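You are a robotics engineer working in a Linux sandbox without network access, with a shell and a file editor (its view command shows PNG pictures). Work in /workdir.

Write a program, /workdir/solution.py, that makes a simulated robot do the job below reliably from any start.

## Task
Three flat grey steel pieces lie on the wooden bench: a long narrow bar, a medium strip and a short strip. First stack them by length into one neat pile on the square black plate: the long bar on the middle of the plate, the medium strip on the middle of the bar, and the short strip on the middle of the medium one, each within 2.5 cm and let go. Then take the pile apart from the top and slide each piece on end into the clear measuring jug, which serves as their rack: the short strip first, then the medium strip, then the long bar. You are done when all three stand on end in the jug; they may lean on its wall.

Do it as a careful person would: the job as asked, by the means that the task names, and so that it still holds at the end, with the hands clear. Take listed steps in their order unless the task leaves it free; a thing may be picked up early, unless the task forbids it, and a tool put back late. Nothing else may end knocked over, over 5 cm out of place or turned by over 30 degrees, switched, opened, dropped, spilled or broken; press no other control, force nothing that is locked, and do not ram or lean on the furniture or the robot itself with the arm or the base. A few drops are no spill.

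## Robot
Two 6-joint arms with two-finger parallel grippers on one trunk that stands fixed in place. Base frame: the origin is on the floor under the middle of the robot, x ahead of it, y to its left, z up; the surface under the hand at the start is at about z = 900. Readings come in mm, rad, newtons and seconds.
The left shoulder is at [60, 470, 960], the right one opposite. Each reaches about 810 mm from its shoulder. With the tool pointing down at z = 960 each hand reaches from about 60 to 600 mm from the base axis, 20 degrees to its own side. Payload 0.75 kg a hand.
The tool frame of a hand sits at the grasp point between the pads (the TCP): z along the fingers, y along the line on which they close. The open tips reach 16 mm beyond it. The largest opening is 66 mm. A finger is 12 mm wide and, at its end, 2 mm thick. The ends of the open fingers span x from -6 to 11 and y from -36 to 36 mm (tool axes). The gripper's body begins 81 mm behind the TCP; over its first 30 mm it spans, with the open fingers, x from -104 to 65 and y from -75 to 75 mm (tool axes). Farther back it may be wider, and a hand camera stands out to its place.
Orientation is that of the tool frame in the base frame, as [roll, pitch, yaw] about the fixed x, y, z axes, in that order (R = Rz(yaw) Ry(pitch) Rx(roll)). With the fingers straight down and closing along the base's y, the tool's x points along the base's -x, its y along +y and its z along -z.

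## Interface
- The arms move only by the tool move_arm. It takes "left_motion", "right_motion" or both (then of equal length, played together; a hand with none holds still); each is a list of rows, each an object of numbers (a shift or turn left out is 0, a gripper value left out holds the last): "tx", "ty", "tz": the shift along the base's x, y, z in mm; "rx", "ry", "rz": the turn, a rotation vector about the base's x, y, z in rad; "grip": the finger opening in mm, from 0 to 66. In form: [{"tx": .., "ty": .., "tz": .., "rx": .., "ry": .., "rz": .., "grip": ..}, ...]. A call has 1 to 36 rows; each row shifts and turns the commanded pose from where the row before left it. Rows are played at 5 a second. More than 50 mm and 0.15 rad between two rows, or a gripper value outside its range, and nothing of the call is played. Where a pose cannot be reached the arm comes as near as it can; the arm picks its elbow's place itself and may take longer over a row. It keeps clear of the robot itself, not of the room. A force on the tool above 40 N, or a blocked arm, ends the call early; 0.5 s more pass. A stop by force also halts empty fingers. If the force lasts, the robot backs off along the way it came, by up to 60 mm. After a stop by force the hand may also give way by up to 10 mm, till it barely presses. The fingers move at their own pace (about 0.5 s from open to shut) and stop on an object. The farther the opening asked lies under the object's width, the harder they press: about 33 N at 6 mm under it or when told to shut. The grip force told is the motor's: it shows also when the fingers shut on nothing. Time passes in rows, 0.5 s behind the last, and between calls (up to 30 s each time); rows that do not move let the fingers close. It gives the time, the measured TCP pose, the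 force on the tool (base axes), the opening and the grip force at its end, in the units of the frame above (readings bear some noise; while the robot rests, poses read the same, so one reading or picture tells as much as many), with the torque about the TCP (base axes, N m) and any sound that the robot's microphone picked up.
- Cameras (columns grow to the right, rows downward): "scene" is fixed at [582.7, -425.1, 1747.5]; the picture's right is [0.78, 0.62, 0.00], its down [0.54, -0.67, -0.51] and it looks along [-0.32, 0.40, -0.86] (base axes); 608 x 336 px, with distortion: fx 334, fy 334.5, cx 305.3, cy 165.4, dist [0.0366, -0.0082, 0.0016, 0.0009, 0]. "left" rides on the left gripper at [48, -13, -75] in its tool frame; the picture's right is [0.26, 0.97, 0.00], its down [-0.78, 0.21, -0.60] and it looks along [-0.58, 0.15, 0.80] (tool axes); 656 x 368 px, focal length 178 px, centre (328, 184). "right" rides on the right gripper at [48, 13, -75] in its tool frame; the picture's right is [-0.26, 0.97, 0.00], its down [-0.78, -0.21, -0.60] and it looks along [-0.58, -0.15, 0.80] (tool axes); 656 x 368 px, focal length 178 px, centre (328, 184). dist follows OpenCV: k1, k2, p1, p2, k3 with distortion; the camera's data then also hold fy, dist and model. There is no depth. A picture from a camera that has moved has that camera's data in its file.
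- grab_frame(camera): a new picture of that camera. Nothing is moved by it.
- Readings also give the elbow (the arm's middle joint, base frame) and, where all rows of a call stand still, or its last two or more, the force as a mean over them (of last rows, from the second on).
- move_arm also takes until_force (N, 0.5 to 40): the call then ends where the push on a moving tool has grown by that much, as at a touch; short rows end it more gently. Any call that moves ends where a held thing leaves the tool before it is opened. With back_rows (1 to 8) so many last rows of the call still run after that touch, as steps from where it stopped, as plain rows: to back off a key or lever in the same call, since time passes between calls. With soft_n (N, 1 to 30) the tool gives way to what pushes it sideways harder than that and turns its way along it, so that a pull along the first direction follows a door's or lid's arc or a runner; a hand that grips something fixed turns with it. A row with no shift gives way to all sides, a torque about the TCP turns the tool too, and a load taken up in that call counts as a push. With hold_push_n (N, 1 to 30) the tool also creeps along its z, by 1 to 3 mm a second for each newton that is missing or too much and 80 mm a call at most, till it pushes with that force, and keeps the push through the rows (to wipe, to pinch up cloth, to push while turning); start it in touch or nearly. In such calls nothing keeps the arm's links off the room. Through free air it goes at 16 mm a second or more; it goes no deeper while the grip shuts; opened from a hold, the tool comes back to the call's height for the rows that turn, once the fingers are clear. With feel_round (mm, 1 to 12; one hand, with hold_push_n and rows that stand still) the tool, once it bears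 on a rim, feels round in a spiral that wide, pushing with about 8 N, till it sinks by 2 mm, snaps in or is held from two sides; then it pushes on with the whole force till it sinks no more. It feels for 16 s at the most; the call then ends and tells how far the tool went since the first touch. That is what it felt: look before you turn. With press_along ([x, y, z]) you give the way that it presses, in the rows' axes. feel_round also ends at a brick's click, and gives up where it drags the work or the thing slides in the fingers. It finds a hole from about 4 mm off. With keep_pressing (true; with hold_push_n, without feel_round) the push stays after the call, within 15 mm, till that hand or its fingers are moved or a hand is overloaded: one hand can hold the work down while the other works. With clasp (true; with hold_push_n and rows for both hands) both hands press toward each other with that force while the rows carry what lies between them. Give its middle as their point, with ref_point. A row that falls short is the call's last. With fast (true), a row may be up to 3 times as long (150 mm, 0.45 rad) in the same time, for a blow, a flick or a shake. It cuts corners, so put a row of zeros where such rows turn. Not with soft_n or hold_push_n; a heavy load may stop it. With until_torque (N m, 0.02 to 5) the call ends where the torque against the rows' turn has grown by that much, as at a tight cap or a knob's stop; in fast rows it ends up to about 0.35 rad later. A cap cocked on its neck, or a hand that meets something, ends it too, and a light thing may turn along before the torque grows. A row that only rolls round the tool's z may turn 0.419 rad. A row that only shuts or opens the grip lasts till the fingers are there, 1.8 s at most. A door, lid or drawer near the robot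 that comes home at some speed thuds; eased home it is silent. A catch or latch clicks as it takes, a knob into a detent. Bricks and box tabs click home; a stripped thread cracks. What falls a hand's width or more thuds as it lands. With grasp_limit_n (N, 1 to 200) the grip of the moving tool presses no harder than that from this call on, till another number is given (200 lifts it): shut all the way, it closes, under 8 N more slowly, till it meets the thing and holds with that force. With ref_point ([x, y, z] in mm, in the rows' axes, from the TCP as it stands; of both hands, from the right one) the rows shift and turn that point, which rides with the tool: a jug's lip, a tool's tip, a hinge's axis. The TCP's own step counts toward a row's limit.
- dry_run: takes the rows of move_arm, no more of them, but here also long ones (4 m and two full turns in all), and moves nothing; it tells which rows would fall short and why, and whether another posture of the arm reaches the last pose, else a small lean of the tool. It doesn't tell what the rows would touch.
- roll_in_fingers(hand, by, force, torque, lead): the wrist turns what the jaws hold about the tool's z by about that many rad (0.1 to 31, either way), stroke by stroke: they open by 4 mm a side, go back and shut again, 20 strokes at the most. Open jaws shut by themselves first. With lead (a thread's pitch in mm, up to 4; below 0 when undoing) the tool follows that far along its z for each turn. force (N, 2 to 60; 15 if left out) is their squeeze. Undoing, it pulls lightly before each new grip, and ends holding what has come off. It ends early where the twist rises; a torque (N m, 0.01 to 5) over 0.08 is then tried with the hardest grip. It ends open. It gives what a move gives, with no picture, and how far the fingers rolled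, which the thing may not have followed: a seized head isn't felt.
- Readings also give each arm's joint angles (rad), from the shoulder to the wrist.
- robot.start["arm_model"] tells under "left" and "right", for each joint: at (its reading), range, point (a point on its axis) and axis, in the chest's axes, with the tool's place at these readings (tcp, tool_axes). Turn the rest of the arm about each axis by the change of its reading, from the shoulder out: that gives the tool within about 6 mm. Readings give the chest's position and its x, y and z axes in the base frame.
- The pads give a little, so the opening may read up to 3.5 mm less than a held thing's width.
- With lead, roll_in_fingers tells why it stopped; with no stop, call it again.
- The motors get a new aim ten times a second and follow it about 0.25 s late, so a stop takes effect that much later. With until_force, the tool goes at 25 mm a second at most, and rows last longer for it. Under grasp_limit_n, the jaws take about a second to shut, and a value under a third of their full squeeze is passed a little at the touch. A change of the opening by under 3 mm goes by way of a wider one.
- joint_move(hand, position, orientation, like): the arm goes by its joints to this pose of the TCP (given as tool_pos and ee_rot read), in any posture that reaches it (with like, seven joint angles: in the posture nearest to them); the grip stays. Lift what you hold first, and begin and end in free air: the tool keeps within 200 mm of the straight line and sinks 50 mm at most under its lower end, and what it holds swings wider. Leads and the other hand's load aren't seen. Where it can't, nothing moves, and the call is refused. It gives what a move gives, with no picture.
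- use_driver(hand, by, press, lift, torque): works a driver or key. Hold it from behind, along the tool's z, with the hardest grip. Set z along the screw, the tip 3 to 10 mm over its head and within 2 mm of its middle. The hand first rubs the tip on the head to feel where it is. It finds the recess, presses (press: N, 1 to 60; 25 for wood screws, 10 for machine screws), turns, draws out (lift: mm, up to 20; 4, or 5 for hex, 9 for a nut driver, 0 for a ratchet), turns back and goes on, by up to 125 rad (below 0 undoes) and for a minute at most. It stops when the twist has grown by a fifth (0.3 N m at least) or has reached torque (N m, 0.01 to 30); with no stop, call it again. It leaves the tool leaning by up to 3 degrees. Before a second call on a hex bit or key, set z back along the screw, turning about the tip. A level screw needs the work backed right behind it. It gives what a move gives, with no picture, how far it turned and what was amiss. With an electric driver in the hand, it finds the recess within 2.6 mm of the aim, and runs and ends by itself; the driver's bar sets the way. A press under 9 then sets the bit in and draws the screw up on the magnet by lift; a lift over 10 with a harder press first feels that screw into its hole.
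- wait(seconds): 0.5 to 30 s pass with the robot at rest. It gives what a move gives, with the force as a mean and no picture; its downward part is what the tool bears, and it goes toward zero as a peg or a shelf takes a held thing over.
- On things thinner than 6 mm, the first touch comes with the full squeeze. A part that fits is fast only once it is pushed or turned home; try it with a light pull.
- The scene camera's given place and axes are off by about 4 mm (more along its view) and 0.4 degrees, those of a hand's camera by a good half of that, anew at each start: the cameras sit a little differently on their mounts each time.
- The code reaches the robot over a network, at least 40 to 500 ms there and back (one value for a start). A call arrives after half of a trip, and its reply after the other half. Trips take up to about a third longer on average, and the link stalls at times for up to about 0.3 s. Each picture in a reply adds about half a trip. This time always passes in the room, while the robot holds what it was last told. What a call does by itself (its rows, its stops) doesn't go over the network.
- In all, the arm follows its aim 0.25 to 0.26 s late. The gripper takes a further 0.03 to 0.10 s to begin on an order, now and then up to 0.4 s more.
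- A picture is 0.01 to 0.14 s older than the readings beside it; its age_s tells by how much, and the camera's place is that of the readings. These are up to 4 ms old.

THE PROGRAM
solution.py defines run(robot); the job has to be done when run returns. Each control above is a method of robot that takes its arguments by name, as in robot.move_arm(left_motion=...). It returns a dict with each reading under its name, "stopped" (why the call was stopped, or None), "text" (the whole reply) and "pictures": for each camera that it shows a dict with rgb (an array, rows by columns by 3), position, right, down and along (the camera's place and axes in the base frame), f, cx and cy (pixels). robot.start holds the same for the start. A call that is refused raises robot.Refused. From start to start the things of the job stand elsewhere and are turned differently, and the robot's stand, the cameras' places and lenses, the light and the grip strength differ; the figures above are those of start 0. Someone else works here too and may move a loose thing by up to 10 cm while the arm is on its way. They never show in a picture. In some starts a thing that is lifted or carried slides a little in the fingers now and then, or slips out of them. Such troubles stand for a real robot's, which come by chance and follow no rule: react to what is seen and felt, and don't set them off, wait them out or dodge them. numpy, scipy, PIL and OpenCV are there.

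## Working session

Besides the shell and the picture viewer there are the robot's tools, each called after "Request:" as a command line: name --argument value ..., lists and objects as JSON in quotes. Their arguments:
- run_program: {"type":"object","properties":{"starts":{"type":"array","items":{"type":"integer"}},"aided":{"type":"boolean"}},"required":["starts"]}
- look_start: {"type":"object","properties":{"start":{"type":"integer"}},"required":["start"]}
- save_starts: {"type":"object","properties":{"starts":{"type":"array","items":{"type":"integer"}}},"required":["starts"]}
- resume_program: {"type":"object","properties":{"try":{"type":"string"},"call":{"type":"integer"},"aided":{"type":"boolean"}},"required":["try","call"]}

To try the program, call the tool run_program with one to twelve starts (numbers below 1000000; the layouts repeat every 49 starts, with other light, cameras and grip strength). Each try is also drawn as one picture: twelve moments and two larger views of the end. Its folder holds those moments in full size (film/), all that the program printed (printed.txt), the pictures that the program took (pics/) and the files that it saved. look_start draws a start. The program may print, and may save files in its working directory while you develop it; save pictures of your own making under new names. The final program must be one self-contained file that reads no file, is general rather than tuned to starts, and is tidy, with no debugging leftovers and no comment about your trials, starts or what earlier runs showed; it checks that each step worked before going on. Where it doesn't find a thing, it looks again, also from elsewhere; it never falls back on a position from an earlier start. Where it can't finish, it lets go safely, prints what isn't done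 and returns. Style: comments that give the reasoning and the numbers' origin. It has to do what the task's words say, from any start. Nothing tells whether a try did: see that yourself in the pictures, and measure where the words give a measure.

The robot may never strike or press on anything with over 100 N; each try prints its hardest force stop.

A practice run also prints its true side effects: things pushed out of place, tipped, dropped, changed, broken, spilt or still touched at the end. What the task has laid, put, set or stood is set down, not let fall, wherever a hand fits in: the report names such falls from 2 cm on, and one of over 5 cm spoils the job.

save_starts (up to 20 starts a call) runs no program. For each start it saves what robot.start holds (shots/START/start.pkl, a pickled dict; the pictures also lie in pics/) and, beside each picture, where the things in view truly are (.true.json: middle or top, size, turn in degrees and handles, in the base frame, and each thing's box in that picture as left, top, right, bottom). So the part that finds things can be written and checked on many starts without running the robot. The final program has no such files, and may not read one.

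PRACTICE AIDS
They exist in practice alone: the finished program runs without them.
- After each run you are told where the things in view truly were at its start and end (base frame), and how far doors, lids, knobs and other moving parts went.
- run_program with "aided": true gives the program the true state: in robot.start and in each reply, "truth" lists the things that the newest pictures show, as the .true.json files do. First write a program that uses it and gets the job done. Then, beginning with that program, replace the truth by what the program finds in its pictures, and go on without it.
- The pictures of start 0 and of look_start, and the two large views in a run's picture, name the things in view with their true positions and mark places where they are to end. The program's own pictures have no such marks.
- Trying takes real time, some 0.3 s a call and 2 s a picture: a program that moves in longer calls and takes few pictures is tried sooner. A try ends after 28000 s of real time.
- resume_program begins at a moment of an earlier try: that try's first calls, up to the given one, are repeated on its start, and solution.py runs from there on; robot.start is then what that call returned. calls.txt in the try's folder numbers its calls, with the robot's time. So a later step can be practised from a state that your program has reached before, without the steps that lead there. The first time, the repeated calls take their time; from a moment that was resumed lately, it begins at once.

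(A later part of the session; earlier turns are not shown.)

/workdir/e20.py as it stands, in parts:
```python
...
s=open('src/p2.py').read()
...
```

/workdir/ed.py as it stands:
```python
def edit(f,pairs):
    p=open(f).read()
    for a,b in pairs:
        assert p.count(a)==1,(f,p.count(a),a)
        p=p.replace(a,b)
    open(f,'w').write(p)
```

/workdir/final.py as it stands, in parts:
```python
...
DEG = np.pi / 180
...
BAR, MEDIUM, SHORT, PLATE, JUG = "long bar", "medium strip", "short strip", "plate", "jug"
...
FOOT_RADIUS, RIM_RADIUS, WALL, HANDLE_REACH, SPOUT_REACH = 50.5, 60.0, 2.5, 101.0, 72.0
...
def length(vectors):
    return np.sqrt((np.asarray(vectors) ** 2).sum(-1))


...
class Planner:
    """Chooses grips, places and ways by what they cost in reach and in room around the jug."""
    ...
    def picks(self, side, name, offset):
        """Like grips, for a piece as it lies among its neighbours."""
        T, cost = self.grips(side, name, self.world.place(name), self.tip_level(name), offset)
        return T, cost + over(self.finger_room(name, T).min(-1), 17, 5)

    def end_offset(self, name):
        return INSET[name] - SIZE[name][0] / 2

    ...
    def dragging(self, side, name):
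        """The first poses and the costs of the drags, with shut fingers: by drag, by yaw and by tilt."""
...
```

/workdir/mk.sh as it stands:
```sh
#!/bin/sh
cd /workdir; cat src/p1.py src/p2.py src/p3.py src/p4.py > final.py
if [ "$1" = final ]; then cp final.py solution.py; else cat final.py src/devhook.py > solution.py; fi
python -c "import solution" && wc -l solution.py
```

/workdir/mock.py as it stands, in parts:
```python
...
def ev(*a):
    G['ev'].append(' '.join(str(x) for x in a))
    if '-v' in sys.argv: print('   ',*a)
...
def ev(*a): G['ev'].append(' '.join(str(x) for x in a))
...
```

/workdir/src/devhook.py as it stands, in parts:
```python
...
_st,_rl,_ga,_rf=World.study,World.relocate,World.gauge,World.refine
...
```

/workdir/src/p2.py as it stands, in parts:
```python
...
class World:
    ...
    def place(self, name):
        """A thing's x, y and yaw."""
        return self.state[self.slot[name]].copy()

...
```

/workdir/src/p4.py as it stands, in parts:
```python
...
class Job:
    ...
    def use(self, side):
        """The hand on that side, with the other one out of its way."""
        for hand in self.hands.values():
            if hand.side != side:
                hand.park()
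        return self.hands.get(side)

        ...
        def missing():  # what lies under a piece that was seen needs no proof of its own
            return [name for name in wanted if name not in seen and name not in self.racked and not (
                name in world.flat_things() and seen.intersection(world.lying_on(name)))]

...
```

```bash
cd /workdir && sed -n 1,370p src/p4.py
```

```text
# ------------------------------------------------------------------------------------ moving

FIRM = 200.0  # as a limit on the grip this means none
# Grips under which a piece swivels, yet which bear five times its weight.
LOOSE = {SHORT: 12.0, MEDIUM: 14.0, BAR: 15.0}


class Hand:
    """Moves one arm through true poses.

    Rows shift the arm's aim, and a joint follows only once the aim leads it by enough to overcome
    its friction; on turning back that costs up to 25 mm at the hand. So the rows add that lead, and
    each call starts from the pose that was read, which makes up for what the last one has missed.
    """

    def __init__(self, robot, planner, side):
        self.robot, self.planner, self.world, self.side = robot, planner, planner.world, side
        self.arm, self.width = self.world.arms[side], robot.start[side + "_gripper_width"]
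        self.aim = self.angles + self.slack(self.angles)[1]
        self.home = planner.home(side)

    @property
    def pose(self):
        return self.world.true_pose(self.side, self.world.readings[self.side])

    @property
    def held(self):
        return self.world.loads[self.side]

    @held.setter
    def held(self, held):
        self.world.loads[self.side] = held

    @property
    def angles(self):
        return self.arm.joints(self.world.readings[self.side])

    @property
    def excess(self):
        """By how much the load is more than the shoulder lifts, in N m."""
        return self.arm.burden(self.pose, WEIGHT[self.held.name] if self.held else 0.0) - LIFTS

    def slack(self, angles):
        """The lead that sets each joint moving, and the sag; both as the joint readings show them.

        The shoulder's grow with the reach and the load. The leads are taken a sixth short, so as not to overshoot.
        """
        reach = length((self.arm.wrist(self.arm.tool(angles)) - self.arm.shoulder)[:2]) / 600
        return (np.array([3.1, 3.5 + (22 if self.held else 18) * reach, 8.0, 3.0, 4.2, 3.4]) / 1000,
                np.array([0, (49 if self.held else 34) * reach, 0, 0, 0, 0]) / 1000)

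    def call(self, rows, driven=0.0, **options):
        """Play rows, and return why they were stopped, if they were.

        `driven` is 1 or -1 for each joint that the rows end by turning that way.
        """
        try:
            reply = self.robot.move_arm(**{self.side + "_motion": rows}, **options)
        except self.robot.Refused as refusal:
            raise Stuck(f"a move was refused: {refusal}")
        stopped = reply["stopped"]
        if stopped:  # give the fingers time to shut, if they have lost their load
            reply = self.robot.wait(seconds=1)
        self.world.readings = {side: arm.reading(reply) for side, arm in self.world.arms.items()}
        self.width = reply[self.side + "_gripper_width"]
        band, sag = self.slack(self.angles)
        lead = self.aim - self.angles - sag
        # A shoulder that cannot lift keeps its aim, or each call would raise that further.
        overtaxed = (np.arange(6) == 1) & (lead > band) & (self.excess > 0.1)
        lead = np.select([overtaxed, driven != 0], [lead, driven * band], np.clip(lead, -band, band))
        self.aim = self.angles + sag + (-band if stopped else lead)
        if self.held and not self.holds(self.held.name):
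            name = self.held.name
            self.world.lose(name, (self.pose @ self.held.frame)[:3, 3])
            self.held = None
            raise Stuck(f"the {name} has slipped out of the fingers")
        return stopped

    def holds(self, name):
        return -6 < self.width - SIZE[name][1] < 4  # the pads give by up to 3.5

    def grip(self, opening, force=FIRM):
        for _ in range(3):
            if not self.call([{"grip": float(min(opening, OPEN))}], grasp_limit_n=force):
                return
        raise Stuck(f"the {self.side} hand's fingers keep being stopped")

    def advance(self, poses, **options):
        """Go through as many of the poses as fit into a call. Returns their number, or 0 on a stop."""
        angles, rows, count = self.angles, [], 0
        lead = self.aim - angles - self.slack(angles)[1]
        for goal in self.world.joints(self.side, np.asarray(poses)):
            if goal[2] < min(16 * DEG, angles[2] - DEG):
                raise Stuck(f"the {self.side} arm does not reach so far")
            band, sag = self.slack(goal)
            # The lead swings over gradually, so that a joint that all but rests is not shaken.
            lead = np.clip(lead + 6 * (goal - angles), -band, band)
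            start, angles, self.aim = self.aim, goal, goal + sag + lead
            twist = twist_between(self.arm.tool(start), self.arm.tool(self.aim))
            # A stretched arm turns its joints slowly, or their drag would read as a collision.
            pace = np.interp(goal[2] / DEG, [40, 55, 70], [0.022, 0.05, 0.2])
            parts = 1 + int(min(max(length(twist[:3]) / 45, length(twist[3:]) / 0.14,
                                    np.abs(self.aim - start)[:3].max() / pace), 11))
            rows += [dict(zip(("tx", "ty", "tz", "rx", "ry", "rz"), (twist / parts).tolist()))] * parts
            count += 1
            if len(rows) > 24:
                break
        stopped = self.call(rows, np.trunc(lead / band), **options)
        return 0 if stopped or apart(self.pose, poses[count - 1]) > 50 else count

    def play(self, poses):
        """Go through the poses. Friction alone can stop a stretched arm, so it takes six stops to give up."""
        poses, stops = np.asarray(poses), 0
        while len(poses):
            count = self.advance(poses)
            if not count:
                stops, count = stops + 1, np.argmin(apart(poses, self.pose))
            if stops == 6:
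                raise Stuck(f"the {self.side} arm is blocked")
            poses = poses[count:]

    def follow(self, way, stride):
        """Go along closely spaced poses, at most `stride` a row, and slower at the ends."""
        steps = strides(way)
        distance, rows = np.r_[0, np.cumsum(steps)], np.r_[0, np.cumsum(steps / stride)]
        part = np.linspace(0, 1, 2 + int(1.4 * rows[-1]))[1:]
        index = np.searchsorted(rows, rows[-1] * (part - 0.4 * np.sin(2 * np.pi * part) / (2 * np.pi)) - 1e-6)
        # The first and last 40 mm are calls of their own, since the tight spots lie there.
        for chunk in np.split(way[index], np.searchsorted(distance[index], [40, max(distance[-1] - 40, 40)])):
            if len(chunk):
                self.play(chunk)

    def slide(self, shift, stride=12.0):
        """Go in a straight line."""
        way = shifted(self.pose, np.linspace(0, 1, 60)[:, None] * shift)
        self.follow(way, stride)
        self.settle(way[-1], 8.0)

    def settle(self, goal, tolerance=2.0):
        for _ in range(8):
            if apart(self.pose, goal) < tolerance:
                break
            self.play([goal])

    def travel(self, goal):
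        way = self.planner.route(self.side, self.pose, goal, self.held, self.width)
        room = self.planner.room(self.side, way[1::4], self.width, self.held)
        self.follow(way, np.repeat(np.clip(room / 2.5, 10, 24 if self.held else 36), 4))
        self.settle(goal, 6.0)

    def back_off(self):
        """Draw back along the fingers. A load too far out is first slid in; 35 mm take off 1 N m."""
        if self.excess > 0:
            self.slide(5 * UP - heading(self.angles[0]) * (35 * self.excess + 4), 5.0)
        self.slide(-HOVER * self.pose[:3, 2])

    def park(self):
        if length((self.pose - self.home)[:3, 3]) > 60:
            self.travel(self.home)

    def lower(self, way, probe, beyond, push=3.5):
        """Lower the tool's point `probe` until something bears it, or to `beyond` under its goal.

        `way` gives the pose for each height over the goal. The force reading is mostly friction,
        so a touch is told by the hand staying `push` mm behind its aim, which presses with 2 N a mm.
        Returns the height of the touch over the goal, or None.
        """
        def height(T):
            return carry(T, probe[None])[0, 2] - carry(way(0.0), probe[None])[0, 2]

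        now, lost = height(self.pose), 0.0
        while now > 0.6 - beyond:
            step = min(2.5 if lost else np.clip(now - 6, 2.5, 10.0), now + beyond)
            stopped = not self.advance([way(now - step)])
            gone, now = now - height(self.pose), height(self.pose)
            lost = lost + step - gone if gone < 0.6 * step else 0.0
            # A touch that comes too early has to prove itself by more of a push.
            if step <= 2.5 and gone < 0.35 * step and lost > max(push, min(now, 11)):
                if not stopped:  # a stop has taken the push off already
                    self.call([{"tz": float(lost - 1)}])
                return now
        return None

    def descend(self, goal, beyond):
        """Like lower, along the fingers to the pose `goal`, and straight down past it."""
        def way(height):
            return backed_off(goal, height / -goal[2, 2]) if height > 0 else shifted(goal, UP * height)

        return self.lower(way, Held.TIPS, beyond)

    def picture(self):
        data = self.robot.grab_frame(camera=self.side)["pictures"][self.side]
        return Picture(self.side, data, self.width, self.held)

    def look(self, wanted=()):
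        """Learn from a picture, and return which of the wanted things it shows."""
        picture = self.picture()
        if self.held and self.held.hangs:
            self.gauge(picture)
        return self.world.study(picture, wanted)

    def gauge(self, picture):
        """See how the load hangs. Where the picture does not tell, it is taken to hang as before."""
        swings = self.held.swing + np.arange(-30, 21, 2) * DEG
        picture.held = self.held = self.world.gauge(picture, self.held, swings) or self.held


# ----------------------------------------------------------------------------------- the job

# The job is given up when a step takes so many handlings, or goes wrong so often running in the same way.
HANDLINGS, REPEATS = 40, 6
UNDER = {BAR: PLATE, MEDIUM: BAR, SHORT: MEDIUM}
ENTRY = JUG_RIM + 30 - JUG_FLOOR  # the height over the jug's floor at which a piece waits


class Job:
    """The steps of the job. Each acts on what was last seen, and raises Stuck if that proves wrong."""

    def __init__(self, robot):
        self.robot = robot
        self.world = World({side: Arm(side, robot.start) for side in ("left", "right")})
        self.world.readings = {side: arm.reading(robot.start) for side, arm in self.world.arms.items()}
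        self.planner = Planner(self.world, robot.start["pictures"])
        self.hands = {side: Hand(robot, self.planner, side) for side in self.world.arms}
        self.pile_was_built, self.racked = False, []
        self.racking = None  # the arm that fills the jug, and its heading
        self.at_jug = None  # the piece that was last taken there
        self.handle_doubt = 8  # so many of the handle's 72 bearings may stay open

    def use(self, side):
        """The hand on that side, with the other one out of its way."""
        for hand in self.hands.values():
            if hand.side != side:
                hand.park()
        return self.hands.get(side)

    # -- looking

    def overview(self, wanted):
        picture = Picture("scene", self.robot.grab_frame(camera="scene")["pictures"]["scene"])
        seen = self.world.study(picture, wanted)
        if self.planner.bare is None:
            self.planner.map_bench(picture)
        return seen

    def inspect(self, side, point, wanted, views):
        """Look at a point with a hand's camera, from elsewhere than the `views` had so far."""
        hand = self.hands[side]
        view = self.planner.viewpoint(side, np.array([*point[:2], BENCH + 20]), hand.held, hand.width, views)
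        if view is None:
            return set()
        views.append(view)
        self.use(side).travel(view)
        return hand.look(wanted)

    def take_stock(self):
        """Find all things that are not in the jug: by the scene camera, else by those of the hands."""
        world = self.world
        self.use(None)
        # What is known goes from the bottom up. Of the rest the shortest goes first, for it could
        # pass for a longer one where it ends against something dark.
        wanted = [name for name in dict.fromkeys([*world.lying, PLATE, SHORT, MEDIUM, BAR, JUG])
                  if name not in self.racked]
        seen = self.overview(wanted)

        def missing():  # what lies under a piece that was seen needs no proof of its own
            return [name for name in wanted if name not in seen and name not in self.racked and not (
                name in world.flat_things() and seen.intersection(world.lying_on(name)))]

        def search(name):
            for side, view in self.planner.lookouts(name) if name in missing() else ():
                self.use(side).travel(view)
                seen.update(self.hands[side].look(missing()))
                if name not in missing():
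                    break

        for name in missing():
            if world.place(name).any():
                search(name)
        # A piece that was lost over the jug and does not lie beside it is in it.
        name = self.at_jug
        if name in missing() and length((world.place(name) - world.place(JUG))[:2]) < RIM_RADIUS + 20:
            self.racked.append(name)
            world.jug_content = max(world.jug_content, JUG_FLOOR + SIZE[name][0])
            world.lose(name)
        if self.pile_was_built and PLATE in missing():  # it has served its purpose
            wanted.remove(PLATE)
        for name in missing():
            world.lose(name)
        if missing():
            self.use(None)
            seen |= self.overview(missing())
        for name in missing():
            search(name)
        if missing():
            raise Stuck("not found: " + ", ".join(missing()))

    def survey(self):
        """Find the things, and let each hand see them, which shows how its arm errs."""
        self.take_stock()
        world = self.world
        for side in ("right", "left"):
            views, shoulder = [], world.arms[side].shoulder
            for name in sorted(world.flat_things(), key=lambda n: length((world.place(n) - shoulder)[:2])):
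                if len(views) < 2:
                    self.inspect(side, world.place(name), [], views)
        self.study_jug()
        return True

    def study_jug(self):
        """Look at the jug from several sides, until it is clear where its handle points."""
        world, views, seen = self.world, [], set()
        near, far = sorted(self.hands, key=lambda s: length((world.place(JUG) - world.arms[s].shoulder)[:2]))
        for side in (near, near, near, far, far):
            if world.handle_bearings().sum() <= self.handle_doubt:
                return
            seen |= self.inspect(side, world.place(JUG), [JUG], views)
            if len(views) > 1 and not seen:
                world.lose(JUG)
                raise Stuck("the jug does not stand where it seemed to")
        self.handle_doubt = world.handle_bearings().sum() + 4  # more looks would tell no more

    # -- picking up and setting down

    def approach(self, hand, plan, wanted):
        """Hover over the best of the poses from `plan` until a look no longer shifts it.

        Returns that pose, and which of the wanted things were seen.
        """
        goal, seen = None, set()
        for _ in range(5):
            poses, cost = plan()
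            poses, cost = poses.reshape(-1, 4, 4), cost.ravel()
            change = 0 * cost if goal is None else apart(poses, goal)
            best = np.argmin(cost + np.minimum(change / 3, 15))
            if cost[best] > 1.5 * LIMIT:
                break
            if goal is not None and change[best] < 12:
                hand.settle(backed_off(poses[best], HOVER), 3.0)
                return poses[best], seen
            goal = poses[best]
            hand.travel(backed_off(goal, HOVER))
            seen = hand.look(wanted)
            if wanted and not seen:
                seen = self.overview(wanted)
        raise Stuck(f"the {hand.side} hand cannot get to its place")

    def missed(self, name, how):
        """The error to raise when a piece is not as thought. It is then looked for afresh."""
        self.world.lose(name, self.world.place(name))
        self.at_jug = None
        return Stuck(f"the {name} {how}")

    def pick(self, side, name, offset, onward=0.0):
        """Pinch a piece `offset` ahead of its middle. `onward` is the cost of each tilt later on."""
        hand, world, planner = self.use(side), self.world, self.planner

        def plan():
            poses, cost = planner.picks(side, name, offset)
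            return poses, cost + np.minimum(onward - np.min(onward), LIMIT)

        grip, seen = self.approach(hand, plan, [name])
        if name not in seen:
            raise self.missed(name, "does not lie as it did")
        if world.lying_on(name):
            raise Stuck(f"something has come to lie on the {name}")
        on_bench, flush = planner.tip_level(name) == BENCH, False
        if not on_bench:
```

```bash
cd /workdir && sed -n 371,735p src/p4.py
```

```text
            # The pictures give heights to 3 mm, too roughly for a pile, so the fingers feel its top first.
            top = world.height_at(name, carry(grip, Held.TIPS[None])[0])
            hand.grip(6)
            touch = hand.descend(shifted(grip, UP * (top - tip_height(grip))), 7.0)
            if touch is None or touch > 7:
                raise self.missed(name, "does not lie at the height thought")
            world.feel(side, top)
            underside, flush = tip_height(hand.pose) - SIZE[name][2], planner.flush(name, grip)
            hand.slide(-35 * grip[:3, 2])
            grip = shifted(grip, UP * (underside + SPARE * flush - tip_height(grip)))
        # Each finger comes down in the middle of the free space on its side.
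        left, right = np.clip((planner.finger_room(name, grip) - 4) / 2, 1.5, 8.0)
        grip = shifted(grip, grip[:3, 1] * (left - right) / 2)
        hand.grip(SIZE[name][1] + left + right)
        for _ in range(4):
            touch = hand.descend(grip, 8.0 if on_bench else 0.0)
            if not flush or tip_height(hand.pose) > tip_height(grip) - SPARE + 0.7:
                break
            hand.slide(-25 * grip[:3, 2])  # a joint that breaks free can take the hand too deep
        else:
            raise Stuck(f"the fingers do not stop level with the {name}")
        if touch is not None and touch > 4.5:
            raise self.missed(name, "leaves a finger no room to come down")
        if touch is not None and on_bench:
            world.feel(side, BENCH)
        place = world.place(name)
        if name not in hand.look([name]) or length((world.place(name) - place)[:2]) > 8:
            raise self.missed(name, "has moved from between the fingers")
        hand.grip(0, LOOSE[name] if offset else FIRM)
        if not hand.holds(name):
            raise self.missed(name, "was missed by the fingers")
        hand.held = Held.between(name, hand.pose, world.frame(name))
        del world.lying[name]
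        if not offset:
            with self.lifting(hand):
                hand.back_off()

    @contextlib.contextmanager
    def lifting(self, hand):
        """A piece that cannot be lifted may be caught under another, so it is let go again."""
        try:
            yield
        except Stuck:
            if hand.held:
                self.sink(hand)
            raise

    def let_go(self, hand):
        """Open the fingers on a piece that lies flat, draw back, and see where it lies."""
        name, frame = hand.held.name, hand.pose @ hand.held.frame
        self.world.put(name, [frame[0, 3], frame[1, 3], np.arctan2(frame[1, 0], frame[0, 0])], 4.0)
        hand.held = None
        hand.grip(SIZE[name][1] + 16)
        hand.back_off()
        hand.grip(OPEN)
        if name not in hand.look([name]):
            raise self.missed(name, "does not lie where it was put")

    def put(self, hand, aim, watched=()):
        """Set a level piece down on the place that `aim` gives; the `watched` things bear on that."""
        world, held = self.world, hand.held

        def plan():
            frames = [world.lying_frame(held.name, place, world.resting(held.name, place))
                      for place in (aim(), aim() + UP * np.pi)]
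            poses = np.array(frames) @ np.linalg.inv(held.frame)
            return poses, self.planner.hovering(hand.side, poses, hand.width + 16, held)

        goal, seen = self.approach(hand, plan, watched)
        if watched and not seen and hand.excess < 0:  # the load hides too much, so look from aside
            if not self.inspect(hand.side, world.place(PLATE), watched, []):
                raise Stuck("the plate does not lie as it did")
            goal, _ = self.approach(hand, plan, ())
        # If the pile is gone from under it, the piece goes on down to the bench.
        touch = hand.descend(goal, tip_height(goal) - BENCH + 10)
        if touch is None or touch > 20:
            raise Stuck(f"the {held.name} does not come to rest where it should")
        self.let_go(hand)

    def sink(self, hand):
        """Set a piece down right where it is, for want of a way to anywhere else."""
        name, start, room = hand.held.name, hand.pose, self.planner.floor_room(hand.pose, None)
        hand.grip(0, LOOSE[name])
        hand.lower(lambda height: shifted(start, (height - room) * UP), Held.TIPS, 35.0)
        hand.held = hand.held.swung(yaw_and_tilt(hand.pose)[1] - np.pi / 2)
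        self.let_go(hand)

    def stand_up(self, hand, swing):
        """Raise the pinched end until the piece hangs at about this swing, then clamp it."""
        name, planner = hand.held.name, self.planner
        with self.lifting(hand):
            for poses in np.split(planner.lift(hand.side, name, hand.pose, swing), 4):
                hand.play(poses)
        hand.settle(poses[-1], 6.0)
        force = LOOSE[name]
        for _ in range(4):
            tilt = yaw_and_tilt(hand.pose)[1]
            hand.held = hand.held.swung(np.clip(hand.held.swing, tilt - HANG, tilt + HANG))
            hand.gauge(hand.picture())
            hang, short = abs(tilt - hand.held.swing), swing - hand.held.swing
            if hang > 2 * HANG:
                force *= 0.8
                hand.grip(0, force)
            elif -10 * DEG < short < 7 * DEG:
                break
            else:  # the hand has to tilt farther than the swing wanted, by what friction holds
                hand.held = hand.held.swung(swing)
                hand.travel(planner.retilt(hand.side, hand.pose, hand.held, swing + np.sign(short) * hang))
        hand.grip(0)

    def lay_down(self, hand, spots, ahead=0.0):
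        """Lay what a hand holds on the best of the spots, `ahead` being the cost of going on from each."""
        planner, held = self.planner, hand.held
        flat, upright, cost = planner.laying(hand.side, held, spots)
        total = cost + (ahead + length(spots[:, :2] - hand.pose[:2, 3]) / 40)[:, None] + 1e6 * (cost > LIMIT)
        best = np.unravel_index(np.argmin(total), total.shape)
        if not held.hangs:
            return self.put(hand, lambda: spots[best[0]])
        # The foot is stood on the bench, and the loosened hand swings down about it.
        hand.travel(shifted(upright[best], 30 * UP))
        if hand.lower(lambda height: shifted(upright[best], height * UP), held.foot, 25.0) is None:
            raise Stuck(f"the {held.name} does not come to stand on the bench")
        hand.grip(0, LOOSE[held.name])
        arc = planner.arc(flat[best], SIZE[held.name][0] / 2 + held.ahead, 1.0, held.swing + HANG)
        for poses in np.array_split(arc[9:0:-1], 4):
            hand.play(poses)
        hand.descend(flat[best], 10.0)
        hand.held = held.swung(yaw_and_tilt(hand.pose)[1] - np.pi / 2)
        self.let_go(hand)

    def drag(self, side, name, which):
        """Slide a piece under the shut fingers, out of a place where it cannot be pinched."""
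        hand, planner = self.use(side), self.planner
        start, seen = self.approach(hand, lambda: [v[which] for v in planner.dragging(side, name)], [name])
        if name not in seen:
            raise self.missed(name, "does not lie as it did")
        _, shift, place = (v[which] for v in planner.drags(name))
        hand.grip(3)
        if hand.descend(start, 10.0) is None:
            raise self.missed(name, "does not lie at the height thought")
        hand.advance(shifted(hand.pose, np.linspace(0, 1, 15)[1:, None] * shift), hold_push_n=8, press_along=[0, 0, -1])
        self.world.moved_to(name, place)
        hand.back_off()
        hand.grip(OPEN)
        if name not in hand.look([name]):
            self.world.lose(name, place)
            self.take_stock()
        if length((self.world.place(name) - place)[:2]) > 0.7 * length(shift):
            planner.vain_drags.append(start)

    def relay(self, name, onward, direct=np.inf):
        """Move a piece to another place if it goes on from there for less than `direct`."""
        if direct < RELAY:
            return False
        cost, side, kind, detail, spots, ahead = self.planner.relay(name, onward)
        if cost + RELAY >= direct:
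            return False
        hand = self.hands[side]
        if kind == "drag":
            self.drag(side, name, detail)
            return True
        if kind == "end":
            self.pick(side, name, self.planner.end_offset(name))
            self.stand_up(hand, detail)
        else:
            self.pick(side, name, 0.0, detail)
        self.lay_down(hand, spots, ahead)
        return True

    def uncover(self, names):
        """Move the topmost of these pieces out of the way, if there is any."""
        for name in reversed(self.world.flat_things()):
            if name in names:
                if not self.relay(name, lambda spots: 0.0):
                    raise Stuck(f"the {name} is in the way and out of reach")
                return True
        return False

    # -- the pile

    def piled(self, name):
        """Whether a piece lies well within the 25 mm allowed, and squarely enough to bear the next."""
        world = self.world
        off = world.place(name) - world.place(UNDER[name])
        along, across = np.abs(off[:2] @ turn(2, world.place(name)[2])[:2, :2])
        return (abs(world.lying[name][0] - self.planner.pile_height(name)) < 1 and np.hypot(along, across) < 17
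                and (name == BAR or across < 9 and abs(wrap(off[2], np.pi)) < 10 * DEG))

    def build_pile(self):
        """Do one handling toward the pile. Returns whether it is finished."""
        world, planner = self.world, self.planner
        name = next((name for name in PIECES if not self.piled(name)), None)
        if name is None:
            self.pile_was_built = True
            return True
        under, later = UNDER[name], PIECES[PIECES.index(name) + 1:]
        if self.uncover([other for other in later if other in world.lying_on(name) + world.lying_on(PLATE)]):
            return False
        yaw = planner.pile_yaw() if name == BAR else None

        def aim():
            return np.r_[world.place(under)[:2], yaw] if name == BAR else world.place(under)

        put = {side: planner.piling(side, name, aim()) for side in self.hands}
        direct, side = min(((planner.picks(s, name, 0.0)[1] + put[s]).min(), s) for s in self.hands)
        if not self.relay(name, lambda spots: np.minimum.reduce([
                (planner.grips(s, name, spots, BENCH, 0.0)[1] + put[s]).min((-2, -1)) for s in self.hands]), direct):
            self.pick(side, name, 0.0, put[side])
            self.put(self.hands[side], aim, [PLATE, *PIECES[:PIECES.index(name)]])
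        return False

    # -- the jug

    def choose_racking(self):
        """The arm and the heading for all three pieces, so that they come to lean like books."""
        choices = []
        for side in self.hands:
            cost, yaw = self.planner.rack_yaw(side)
            cost += sum(min(self.planner.picks(side, name, self.planner.end_offset(name))[1].min(), 1.5 * RELAY)
                        for name in PIECES if name not in self.racked)
            choices.append((cost, side, yaw))
        return min(choices)[1:]

    def rack_next(self):
        """Do one handling toward the jug. Returns whether all three stand in it."""
        planner = self.planner
        name = next((name for name in reversed(PIECES) if name not in self.racked), None)
        if name is None:
            return True
        if self.uncover(self.world.lying_on(name)):
            return False
        if not self.racked or planner.best_swing(self.racking[0], name, self.racking[1])[0] > LIMIT:
            self.racking = self.choose_racking()
        (side, yaw), offset = self.racking, planner.end_offset(name)
        if not self.relay(name, lambda spots: planner.grips(side, name, spots, BENCH, offset)[1].min((-2, -1)),
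                          planner.picks(side, name, offset)[1].min()):
            self.pick(side, name, offset)
            self.stand_up(self.hands[side], planner.best_swing(side, name, yaw)[1])
            self.slide_in(self.hands[side], yaw)
            self.check_rack(side, name)
        return False

    def slide_in(self, hand, yaw):
        """Stand the hanging piece on the jug's floor and let go of it."""
        world, planner, name = self.world, self.planner, hand.held.name
        world.jug_content = max(world.jug_content, JUG_RIM)
        views, seen, misses, self.at_jug = [], set(), 0, name
        for _ in range(8):
            cost, lean, pinched = planner.slide_in(hand.side, hand.held, yaw)
            if cost > 2 * LIMIT:
                raise Stuck("the jug stands out of reach")

            def way(height):  # after a miss the foot goes nearer to the wall, behind the pieces before it
                return planner.in_jug(held, yaw, JUG_FLOOR + height, lean, pinched, FOOT - 6 * (misses % 3))

            held, place = hand.held, world.place(JUG)
            hand.travel(way(ENTRY))
            seen |= self.overview([JUG])
            if not seen:  # from here the hand's camera cannot see the jug
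                seen = self.inspect(hand.side, place, [JUG], views)
                continue
            if length((world.place(JUG) - place)[:2]) > 8:
                continue
            hand.gauge(hand.picture())
            held = hand.held
            hand.settle(way(ENTRY), 3.0)
            way_out = way(np.linspace(-22.0, ENTRY, 100))
            try:  # it takes some 20 N to wedge the foot in between the wall and the foot before it
                touch = hand.lower(way, held.foot, 22.0, 10.0 if self.racked else 3.5)
                if touch is not None and touch < 22 + 6 * misses:
                    self.racked.append(name)
                    hand.held = None
                    # Within the rim the fingers have room to open by 3 mm a side.
                    hand.grip(SIZE[name][1] + (20 if name == BAR else 6))
                    return
            finally:
                first = np.argmin(length((way_out - hand.pose)[:, :3, 3]))
                hand.follow(way_out[first:100 if hand.held else 75], 12.0)  # empty fingers are clear sooner
            misses += 1
        raise Stuck(f"the {name} does not go into the jug")

    def check_rack(self, side, name):
        """See that the jug still stands, and that the piece has not come to lie beside it."""
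        world, place = self.world, self.world.place(JUG)
        world.jug_content = max(world.jug_content, JUG_FLOOR + SIZE[name][0])
        world.lose(name, place)
        self.hands[side].grip(OPEN)
        self.use(None)
        stands = self.overview([JUG]) or self.inspect(side, place, [JUG], [])
        # The piece was let go on the floor of the jug, unless that had been moved away just before.
        if not stands or length((world.place(JUG) - place)[:2]) > 25:
            self.use(None)
            if self.overview([name]):  # the scene camera is too far off to be believed alone
                world.lose(name, world.place(name))
                if self.inspect(side, world.place(name), [name], []):
                    self.racked.remove(name)
                    raise Stuck(f"the {name} lies beside the jug")
        if not stands:
            raise Stuck("the jug does not stand as it did")

    # -- when something goes wrong

    def free_hands(self):
        """Get the hands clear of what they are at, and lay down what they hold."""
        for hand in self.hands.values():
            if not hand.held and self.planner.floor_room(hand.pose, None) < 20:
                hand.grip(OPEN)
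            if hand.held and not hand.held.hangs and hand.excess > 0:
                self.sink(hand)
            if self.planner.floor_room(hand.pose, hand.held) < 20:
                hand.back_off()
            if hand.held:
                self.lay_down(hand, self.planner.free_spots(hand.held.name, hand.pose[:3, 3]))
            hand.grip(OPEN)

    def persist(self, step):
        """Repeat a step until it reports that it is finished, taking stock after each mishap."""
        troubles, shaken = [], False
        for _ in range(HANDLINGS):
            try:
                if shaken:
                    self.free_hands()
                    self.take_stock()
                    self.study_jug()
                    shaken = False
                if step():
                    return
            except Stuck as stuck:
                troubles, shaken = troubles + [str(stuck)], True
                if troubles[-REPEATS:] == [str(stuck)] * REPEATS:
                    raise
                print(f"Trying again: {stuck}.")
        raise Stuck("too much keeps going wrong")

    def wind_up(self):
        """End with empty hands that are clear of everything."""
        for _ in range(3):
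            try:
                self.free_hands()
                self.use(None)
                return
            except Stuck as stuck:
                print(f"While putting the arms away: {stuck}.")
        for hand in self.hands.values():
            with contextlib.suppress(Stuck):
                if hand.held:
                    self.sink(hand)


def run(robot):
    job = Job(robot)
    try:
        for step in (job.survey, job.build_pile, job.rack_next):
            job.persist(step)
        print("Done: the pile was built, and all three pieces stand in the jug.")
    except Stuck as stuck:
        undone = [] if job.pile_was_built else ["building the pile"]
        undone += [f"standing the {name} in the jug" for name in reversed(PIECES) if name not in job.racked]
        print(f"Given up: {stuck}. Not done: {', '.join(undone) or 'seeing that the jug still stands'}.")
    finally:
        job.wind_up()
```

```bash
cd /workdir && export OMP_NUM_THREADS=1; pgrep -fa mock.py; tail -n 25 dev/mock11.txt | cut -c1-200; python mock.py 9 9 12 -w -v 2>&1 | head -60 | cut -c1-220; grep -h "hardest" runs/035_start15[28]/*.txt | head
```

```text
6 ok picks 9 calls 245 room -1 stand_up z1047 w30 t43 strain 60  28s 
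8 ok picks 11 calls 276 room 9  strain 11  29s 
9 FAIL picks 7 calls 50 room 37  strain 0  15s  the right hand cannot get to its place. the right hand cannot get to its place.
      SLIP long bar [ 612.3 -203.7    2.1]
      PRINT Trying again: the long bar has slipped out of the fingers.
      pick r lon mid [ 612.3 -203.7  118. ] 2382
      PRINT Trying again: the right hand cannot get to its place.
      pick r lon mid [ 612.3 -203.7  118. ] 2382
      PRINT Trying again: the right hand cannot get to its place.
      pick r lon mid [ 612.3 -203.7  118. ] 2382
      PRINT Trying again: the right hand cannot get to its place.
      pick r lon mid [ 612.3 -203.7  118. ] 2382
      PRINT Trying again: the right hand cannot get to its place.
      pick r lon mid [ 612.3 -203.7  118. ] 2382
      PRINT Trying again: the right hand cannot get to its place.
      pick r lon mid [ 612.3 -203.7  118. ] 2382
      PRINT Given up: the right hand cannot get to its place. Not done: building the pile, standing the short strip in the jug, standing the medium strip in the jug, standing the long bar in the jug.
10 ok picks 11 calls 260 room 4  strain 47  22s 
14 ok picks 7 calls 193 room -1 slide_in/follow z1021 w56 t30 strain 6  11s 
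18 ok picks 7 calls 197 room -2  z1015 w50 t34 strain 23  6s 
20 ok picks 7 calls 191 room -0 slide_in/follow z1021 w56 t30 strain 40  5s 
21 ok picks 7 calls 185 room -0  z1015 w50 t30 strain 9  6s 
26 ok picks 6 calls 228 room -1 slide_in/follow z1021 w56 t30 strain 4  8s 
28 ok picks 8 calls 216 room 3  strain 171  12s 
30 ok picks 9 calls 248 room -8 put/let_go/back_off/slide/follow z975 w66 t35 strain 49  48s  the left hand cannot get to its place.
Traceback (most recent call last):
  File "/workdir/mock.py", line 119, in <module>
    if not ok or other or G['room']<3 or G['strain']>100 or G['picks']>10 or '-v' in sys.argv: print(i,'ok' if ok else 'FAIL','picks',G['picks'],'calls',G['calls'],'room %.0f %s strain %.0f %s'%(G['room'],G['rw']*(G['roo
                                                                                                                                                                                                                            
KeyError: 'sw'
```

```bash
cd /workdir && sed -n 1,140p mock.py
```

```text
"""Logic test with a kinematic stand-in: python mock.py first last seed [-q] [-n: no troubles] [-v]"""
import sys,time,traceback,copy
exec(open('final.py').read())
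from dv import load
np.set_printoptions(precision=1,suppress=True,linewidth=200)
TN={BAR:'sawn flat bar',MEDIUM:'long butt strip',SHORT:'short butt strip',PLATE:'scaly cover plate',JUG:'water jug'}
def tplace(T,n):
    t=T[TN[n]];c=np.array(t['centre'],float);a=np.radians(t['yaw'])
    if n==JUG:c=c-14.5*heading(a)
    return np.array([c[0],c[1],a])
G={}
def ev(*a):
    G['ev'].append(' '.join(str(x) for x in a))
    if '-v' in sys.argv: print('   ',*a)
class R:
    Refused=RuntimeError
    def __init__(s,start): s.start=start
    def grab_frame(s,camera): return s.start
def sync(w):
    t=G['t'];w.lying={}
    for n in t.lying: w.put(n,t.place(n),1.)
    w.handle_votes=-20.*(np.abs(wrap(BEARINGS-t.place(JUG)[2]))>6*DEG)
def study(w,pic,wanted):
    sync(w);return {n for n in wanted if n in G['t'].lying}
World.study=study
World.gauge=lambda w,pic,held,sw:held
Hand.picture=lambda s:type('P',(),{})()
Hand.slack=lambda s,a:(np.full(6,1e-9),np.zeros(6))
def free(t,n,pl):
    p=Planner(t,{});pts=carry(pose(turn(2,pl[2]),pl*[1,1,0]+UP*935),body(n,(12,3,1))) if n!=JUG else pl*[1,1,0]+ring(62,935)
    if pts[:,0].min()<290 or pts[:,0].max()>(700 if n!=JUG else 680) or np.abs(pts[:,1]).max()>520: return False
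    if n!=JUG and p.jug_distance(pts).min()<5: return False
    return all(t.gap(o,pts).min()>4 for o in t.flat_things([n]))
def disturb():
    t,rng=G['t'],G['rng']
    for _ in range(50):
        n=rng.choice([n for n in t.lying if n==JUG or ((t.lying[n][0]==BENCH or '-w' in sys.argv) and not t.lying_on(n)) or n==PLATE and '-w' in sys.argv])
        if n==PLATE and t.lying_on(n):
            pl=t.place(n)+np.r_[heading(rng.uniform(0,7))[:2]*rng.uniform(40,100),rng.uniform(-.3,.3)];u=copy.deepcopy(t);u.moved_to(n,pl);riders=t.lying_on(n);v=copy.deepcopy(u)
            for m in riders+[n]: del v.lying[m]
            if all(free(v,m,u.place(m)) for m in riders+[n]): t.moved_to(n,pl);ev('MOVED pile',pl);return
            continue
        pl=t.place(n)+np.r_[heading(rng.uniform(0,7))[:2]*rng.uniform(40,100),rng.uniform(-.4,.4)]
        if free(t,n,pl): t.put(n,pl,1.);ev('MOVED',n,pl);return
def call(s,rows,driven=0.,**o):
    w,t,rng=s.world,G['t'],G['rng'];G['calls']+=1
    if 'grip' in rows[0]:
        g=rows[0]['grip'];s.width=g
        if g==0:
            if not s.held:
                tips=carry(s.pose,Held.TIPS[None])[0]
                n=[n for n in t.flat_things([PLATE]) if t.gap(n,tips)<0][-1];del t.lying[n];s.width=SIZE[n][1]
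            else: s.width=SIZE[s.held.name][1]
        return None
    T=w.readings[s.side];p=Planner(t,{})
    for r in rows:
        T0=T;T=nudged(T,np.array([r.get(k,0) for k in('tx','ty','tz','rx','ry','rz')]))
        ins=length((carry(T,Held.TIPS[None])[0]-t.frame(JUG)[:3,3])[:2])<50;room=p.room(s.side,T,s.width,s.held,ins)
        wh=lambda:'/'.join([f.name for f in traceback.extract_stack() if f.filename=='<string>'][3:-2])
        if s.held:
            k=wh().split('/');k='/'.join([x for x in k if x in('pick','put','stand_up','slide_in','lay_down','back_off','travel','inspect','sink')]);prop=k=='stand_up' and p.floor_room(T,None)<SIZE[s.held.name][0]-INSET[s.held.name]-20
            ex=s.arm.burden(T,WEIGHT[s.held.name]*(PROPPED if prop else 1))-LIFTS;up=(s.arm.joints(T)-s.arm.joints(T0))[1]*1000
            if ex>0:
                e=G['ex'].setdefault(s.held.name[:3]+':'+k,[0,0]);e[0]=max(e[0],ex);e[1]+=max(up,0)*(ex>.15)
        if room<G['room']: G['room']=float(room);G['rw']=wh()+' z%.0f w%.0f t%.0f'%(T[2,3],s.width,yaw_and_tilt(T)[1]/DEG)
        if G['calls']>12 and p.strain(s.side,T)>G['strain']: G['strain']=float(p.strain(s.side,T));G['sw']=wh()
    w.readings[s.side]=T;s.aim=s.angles
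    if s.held and len(rows)>2 and rng.random()<G['slip'] and p.floor_room(T,None)>10:
        n=s.held.name;c=(T@s.held.frame)[:3,3];s.held=None;w.lose(n,c);s.width=0
        if length((c-t.place(JUG))[:2])<45: ev('SLIP into jug',n)
        else:
            for k in range(200):
                pl=np.r_[c[:2]+rng.normal(size=2)*(20+k/3),rng.uniform(0,3.2)]
                if free(t,n,pl) or (k<3 and t.gap(PLATE,pl)<-20): break
            t.put(n,pl,1.);ev('SLIP',n,pl)
        raise Stuck(f"the {n} has slipped out of the fingers")
Hand.call=call
def lower(s,way,probe,beyond,push=3.5):
    s.advance([way(10.)]);s.advance([way(0.)]);return 0.
Hand.lower=lower
_tr=Hand.travel
def travel(s,goal):
    if G['moves'] and G['rng'].random()<.06 and apart(s.pose,goal)>100: G['moves']-=1;disturb()
    _tr(s,goal)
Hand.travel=travel
World.feel=lambda *a:None
_lg=Job.let_go
def let_go(s,h):
    f=h.pose@h.held.frame;G['t'].put(h.held.name,[f[0,3],f[1,3],np.arctan2(f[1,0],f[0,0])],1.);_lg(s,h)
Job.let_go=let_go
_sh=Job.drag
def drag(s,side,n,which):
    ev('drag',side,n,which)
    def p2(m,pl): G['t'].moved_to(m,pl);World.moved_to(s.world,m,pl)
    s.world.moved_to=p2
    try:_sh(s,side,n,which)
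    finally: del s.world.moved_to
Job.drag=drag
_pk=Job.pick
def pick(s,side,n,off,onward=0.):
    ev('pick',side[0],n[:3],'end' if off else 'mid',s.world.place(n)*[1,1,1/DEG],'%.0f'%s.planner.picks(side,n,off)[1].min());G['picks']+=1;_pk(s,side,n,off,onward)
Job.pick=pick
_pr=print
def print(*a):
    if G.get('on'): ev('PRINT',*a)
    else: _pr(*a,flush=True)
def ev(*a): G['ev'].append(' '.join(str(x) for x in a))
if __name__=='__main__':
  a,b,seed=map(int,sys.argv[1:4]);step=2 if '-2' in sys.argv else 1
  for i in range(a,b+1,step):
    s,T=load(i);t=World({h:Arm(h,s) for h in('left','right')})
    for n in (PLATE,JUG)+PIECES: t.put(n,tplace(T,n),1.)
    t.handle_votes=-20.*(np.abs(wrap(BEARINGS-t.place(JUG)[2]))>6*DEG)
    q='-n' not in sys.argv;G.update(ex={},t=t,rng=np.random.default_rng(seed*100+i),ev=[],calls=0,room=99.,strain=0.,picks=0,slip=.02*q,moves=2*q,on=True);t0=time.time()
    try: run(R(s))
    except Exception: ev(traceback.format_exc())
    G['on']=False;ok=any('Done' in e for e in G['ev'])
    other=[e for e in G['ev'] if 'PRINT' in e and not any(k in e for k in('Done','slipped','has moved from'))]
    if not ok or other or G['room']<3 or G['strain']>100 or G['picks']>10 or '-v' in sys.argv: print(i,'ok' if ok else 'FAIL','picks',G['picks'],'calls',G['calls'],'room %.0f %s strain %.0f %s'%(G['room'],G['rw']*(G['room']<3),G['strain'],G['sw']*(G['strain']>100)),'%.0fs'%(time.time()-t0),'drag'*any('drag' in e for e in G['ev']),*[o[20:] for o in other[:2]])
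    if G['ex'] and '-x' in sys.argv: print(i,'picks',G['picks'],*['%s %.1f/%.0f'%(k,*v) for k,v in G['ex'].items()])
    if not ok or '-v' in sys.argv:
        for e in G['ev'][-(60 if '-v' in sys.argv else 14):]: print('     ',e[-600:])
```

```bash
cd /workdir && export OMP_NUM_THREADS=1; sed -i "s/G.update(ex={},/G.update(sw='',rw='',ex={},/" mock.py; cat > t43.py <<'E'
import sys
sys.argv=['x','9','9','12','-w','-v']
src=open('mock.py').read()
src=src.replace("if __name__=='__main__':","""_rl=Planner.relay
def rl(s,name,onward):
    r=_rl(s,name,onward);w=s.world
    ev('relay',name,r[:3],{n:w.place(n)*[1,1,1/DEG] for n in w.lying},[(h,s.dragging(h,name)[1].min(),s.picks(h,name,0.)[1].min(),s.picks(h,name,s.end_offset(name))[1].min()) for h in w.arms]);return r
Planner.relay=rl
if 1:""")
exec(src)
E
python t43.py 2>&1 | head -12 | cut -c1-700
```

```text
9 FAIL picks 7 calls 50 room 37  strain 0  18s drag the right hand cannot get to its place. the right hand cannot get to its place.
      relay long bar (np.float64(49.18049476175908), 'right', 'middle') {'plate': array([443., -94., 165.]), 'jug': array([365.9, 109.9,  65. ]), 'long bar': array([ 640., -218.,  180.]), 'medium strip': array([ 541., -281.,  180.]), 'short strip': array([553., 220., 180.])} [('left', np.float64(12488.652048085696), np.float64(14177.544675977662), np.float64(11494.373581290021)), ('right', np.float64(9.821916866367307), np.float64(32.663360444008035), np.float64(6.362500000000001))]
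      pick r lon mid [ 640. -218.  180.] 33
      SLIP long bar [ 612.3 -203.7    2.1]
      PRINT Trying again: the long bar has slipped out of the fingers.
      relay long bar (np.float64(2361.004198406202), 'right', 'drag') {'plate': array([443., -94., 165.]), 'jug': array([365.9, 109.9,  65. ]), 'medium strip': array([ 541., -281.,  180.]), 'short strip': array([553., 220., 180.]), 'long bar': array([ 612.3, -203.7,  118. ])} [('left', np.float64(11279.59324890993), np.float64(6687.26207000032), np.float64(3772.223083133576)), ('right', np.float64(103.76210621601811), np.float64(2382.42772435677), np.float64(3298.0401732692126))]
      pick r lon mid [ 612.3 -203.7  118. ] 2382
      PRINT Trying again: the right hand cannot get to its place.
      relay long bar (np.float64(2361.004198406202), 'right', 'drag') {'plate': array([443., -94., 165.]), 'jug': array([365.9, 109.9,  65. ]), 'medium strip': array([ 541., -281.,  180.]), 'short strip': array([553., 220., 180.]), 'long bar': array([ 612.3, -203.7,  118. ])} [('left', np.float64(11279.59324890993), np.float64(6687.26207000032), np.float64(3772.223083133576)), ('right', np.float64(103.76210621601811), np.float64(2382.42772435677), np.float64(3298.0401732692126))]
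      pick r lon mid [ 612.3 -203.7  118. ] 2382
      PRINT Trying again: the right hand cannot get to its place.
      relay long bar (np.float64(2361.004198406202), 'right', 'drag') {'plate': array([443., -94., 165.]), 'jug': array([365.9, 109.9,  65. ]), 'medium strip': array([ 541., -281.,  180.]), 'short strip': array([553., 220., 180.]), 'long bar': array([ 612.3, -203.7,  118. ])} [('left', np.float64(11279.59324890993), np.float64(6687.26207000032), np.float64(3772.223083133576)), ('right', np.float64(103.76210621601811), np.float64(2382.42772435677), np.float64(3298.0401732692126))]
```

```bash
cd /workdir && pkill -f mock.py; mkdir -p bak/c10 && cp src/*.py bak/c10/ && python - <<'E'
from ed import edit
edit('src/p4.py',[
("""        world = self.world
        self.use(None)
        # What is known goes""","""        world, jug = self.world, self.world.place(JUG)
        self.use(None)
        # What is known goes"""),
("""        if name in missing() and length((world.place(name) - world.place(JUG))[:2]) < RIM_RADIUS + 20:
""","""        if name in missing() and length((world.place(name) - [jug, world.place(JUG)])[:, :2]).min() < RIM_RADIUS + 20:
"""),
])
E
./mk.sh final; awk 'length>120' solution.py; export OMP_NUM_THREADS=1; python mock.py 26 26 11 -w; python mock.py 37 37 11 -w; cmp solution.py final.py && wc solution.py
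```

```text
2172 solution.py
26 ok picks 6 calls 206 room -1 slide_in/follow z1021 w56 t30 strain 3  9s 
37 ok picks 8 calls 270 room -0  z1015 w50 t30 strain 33  18s 
  2172  14453 114676 solution.py
```

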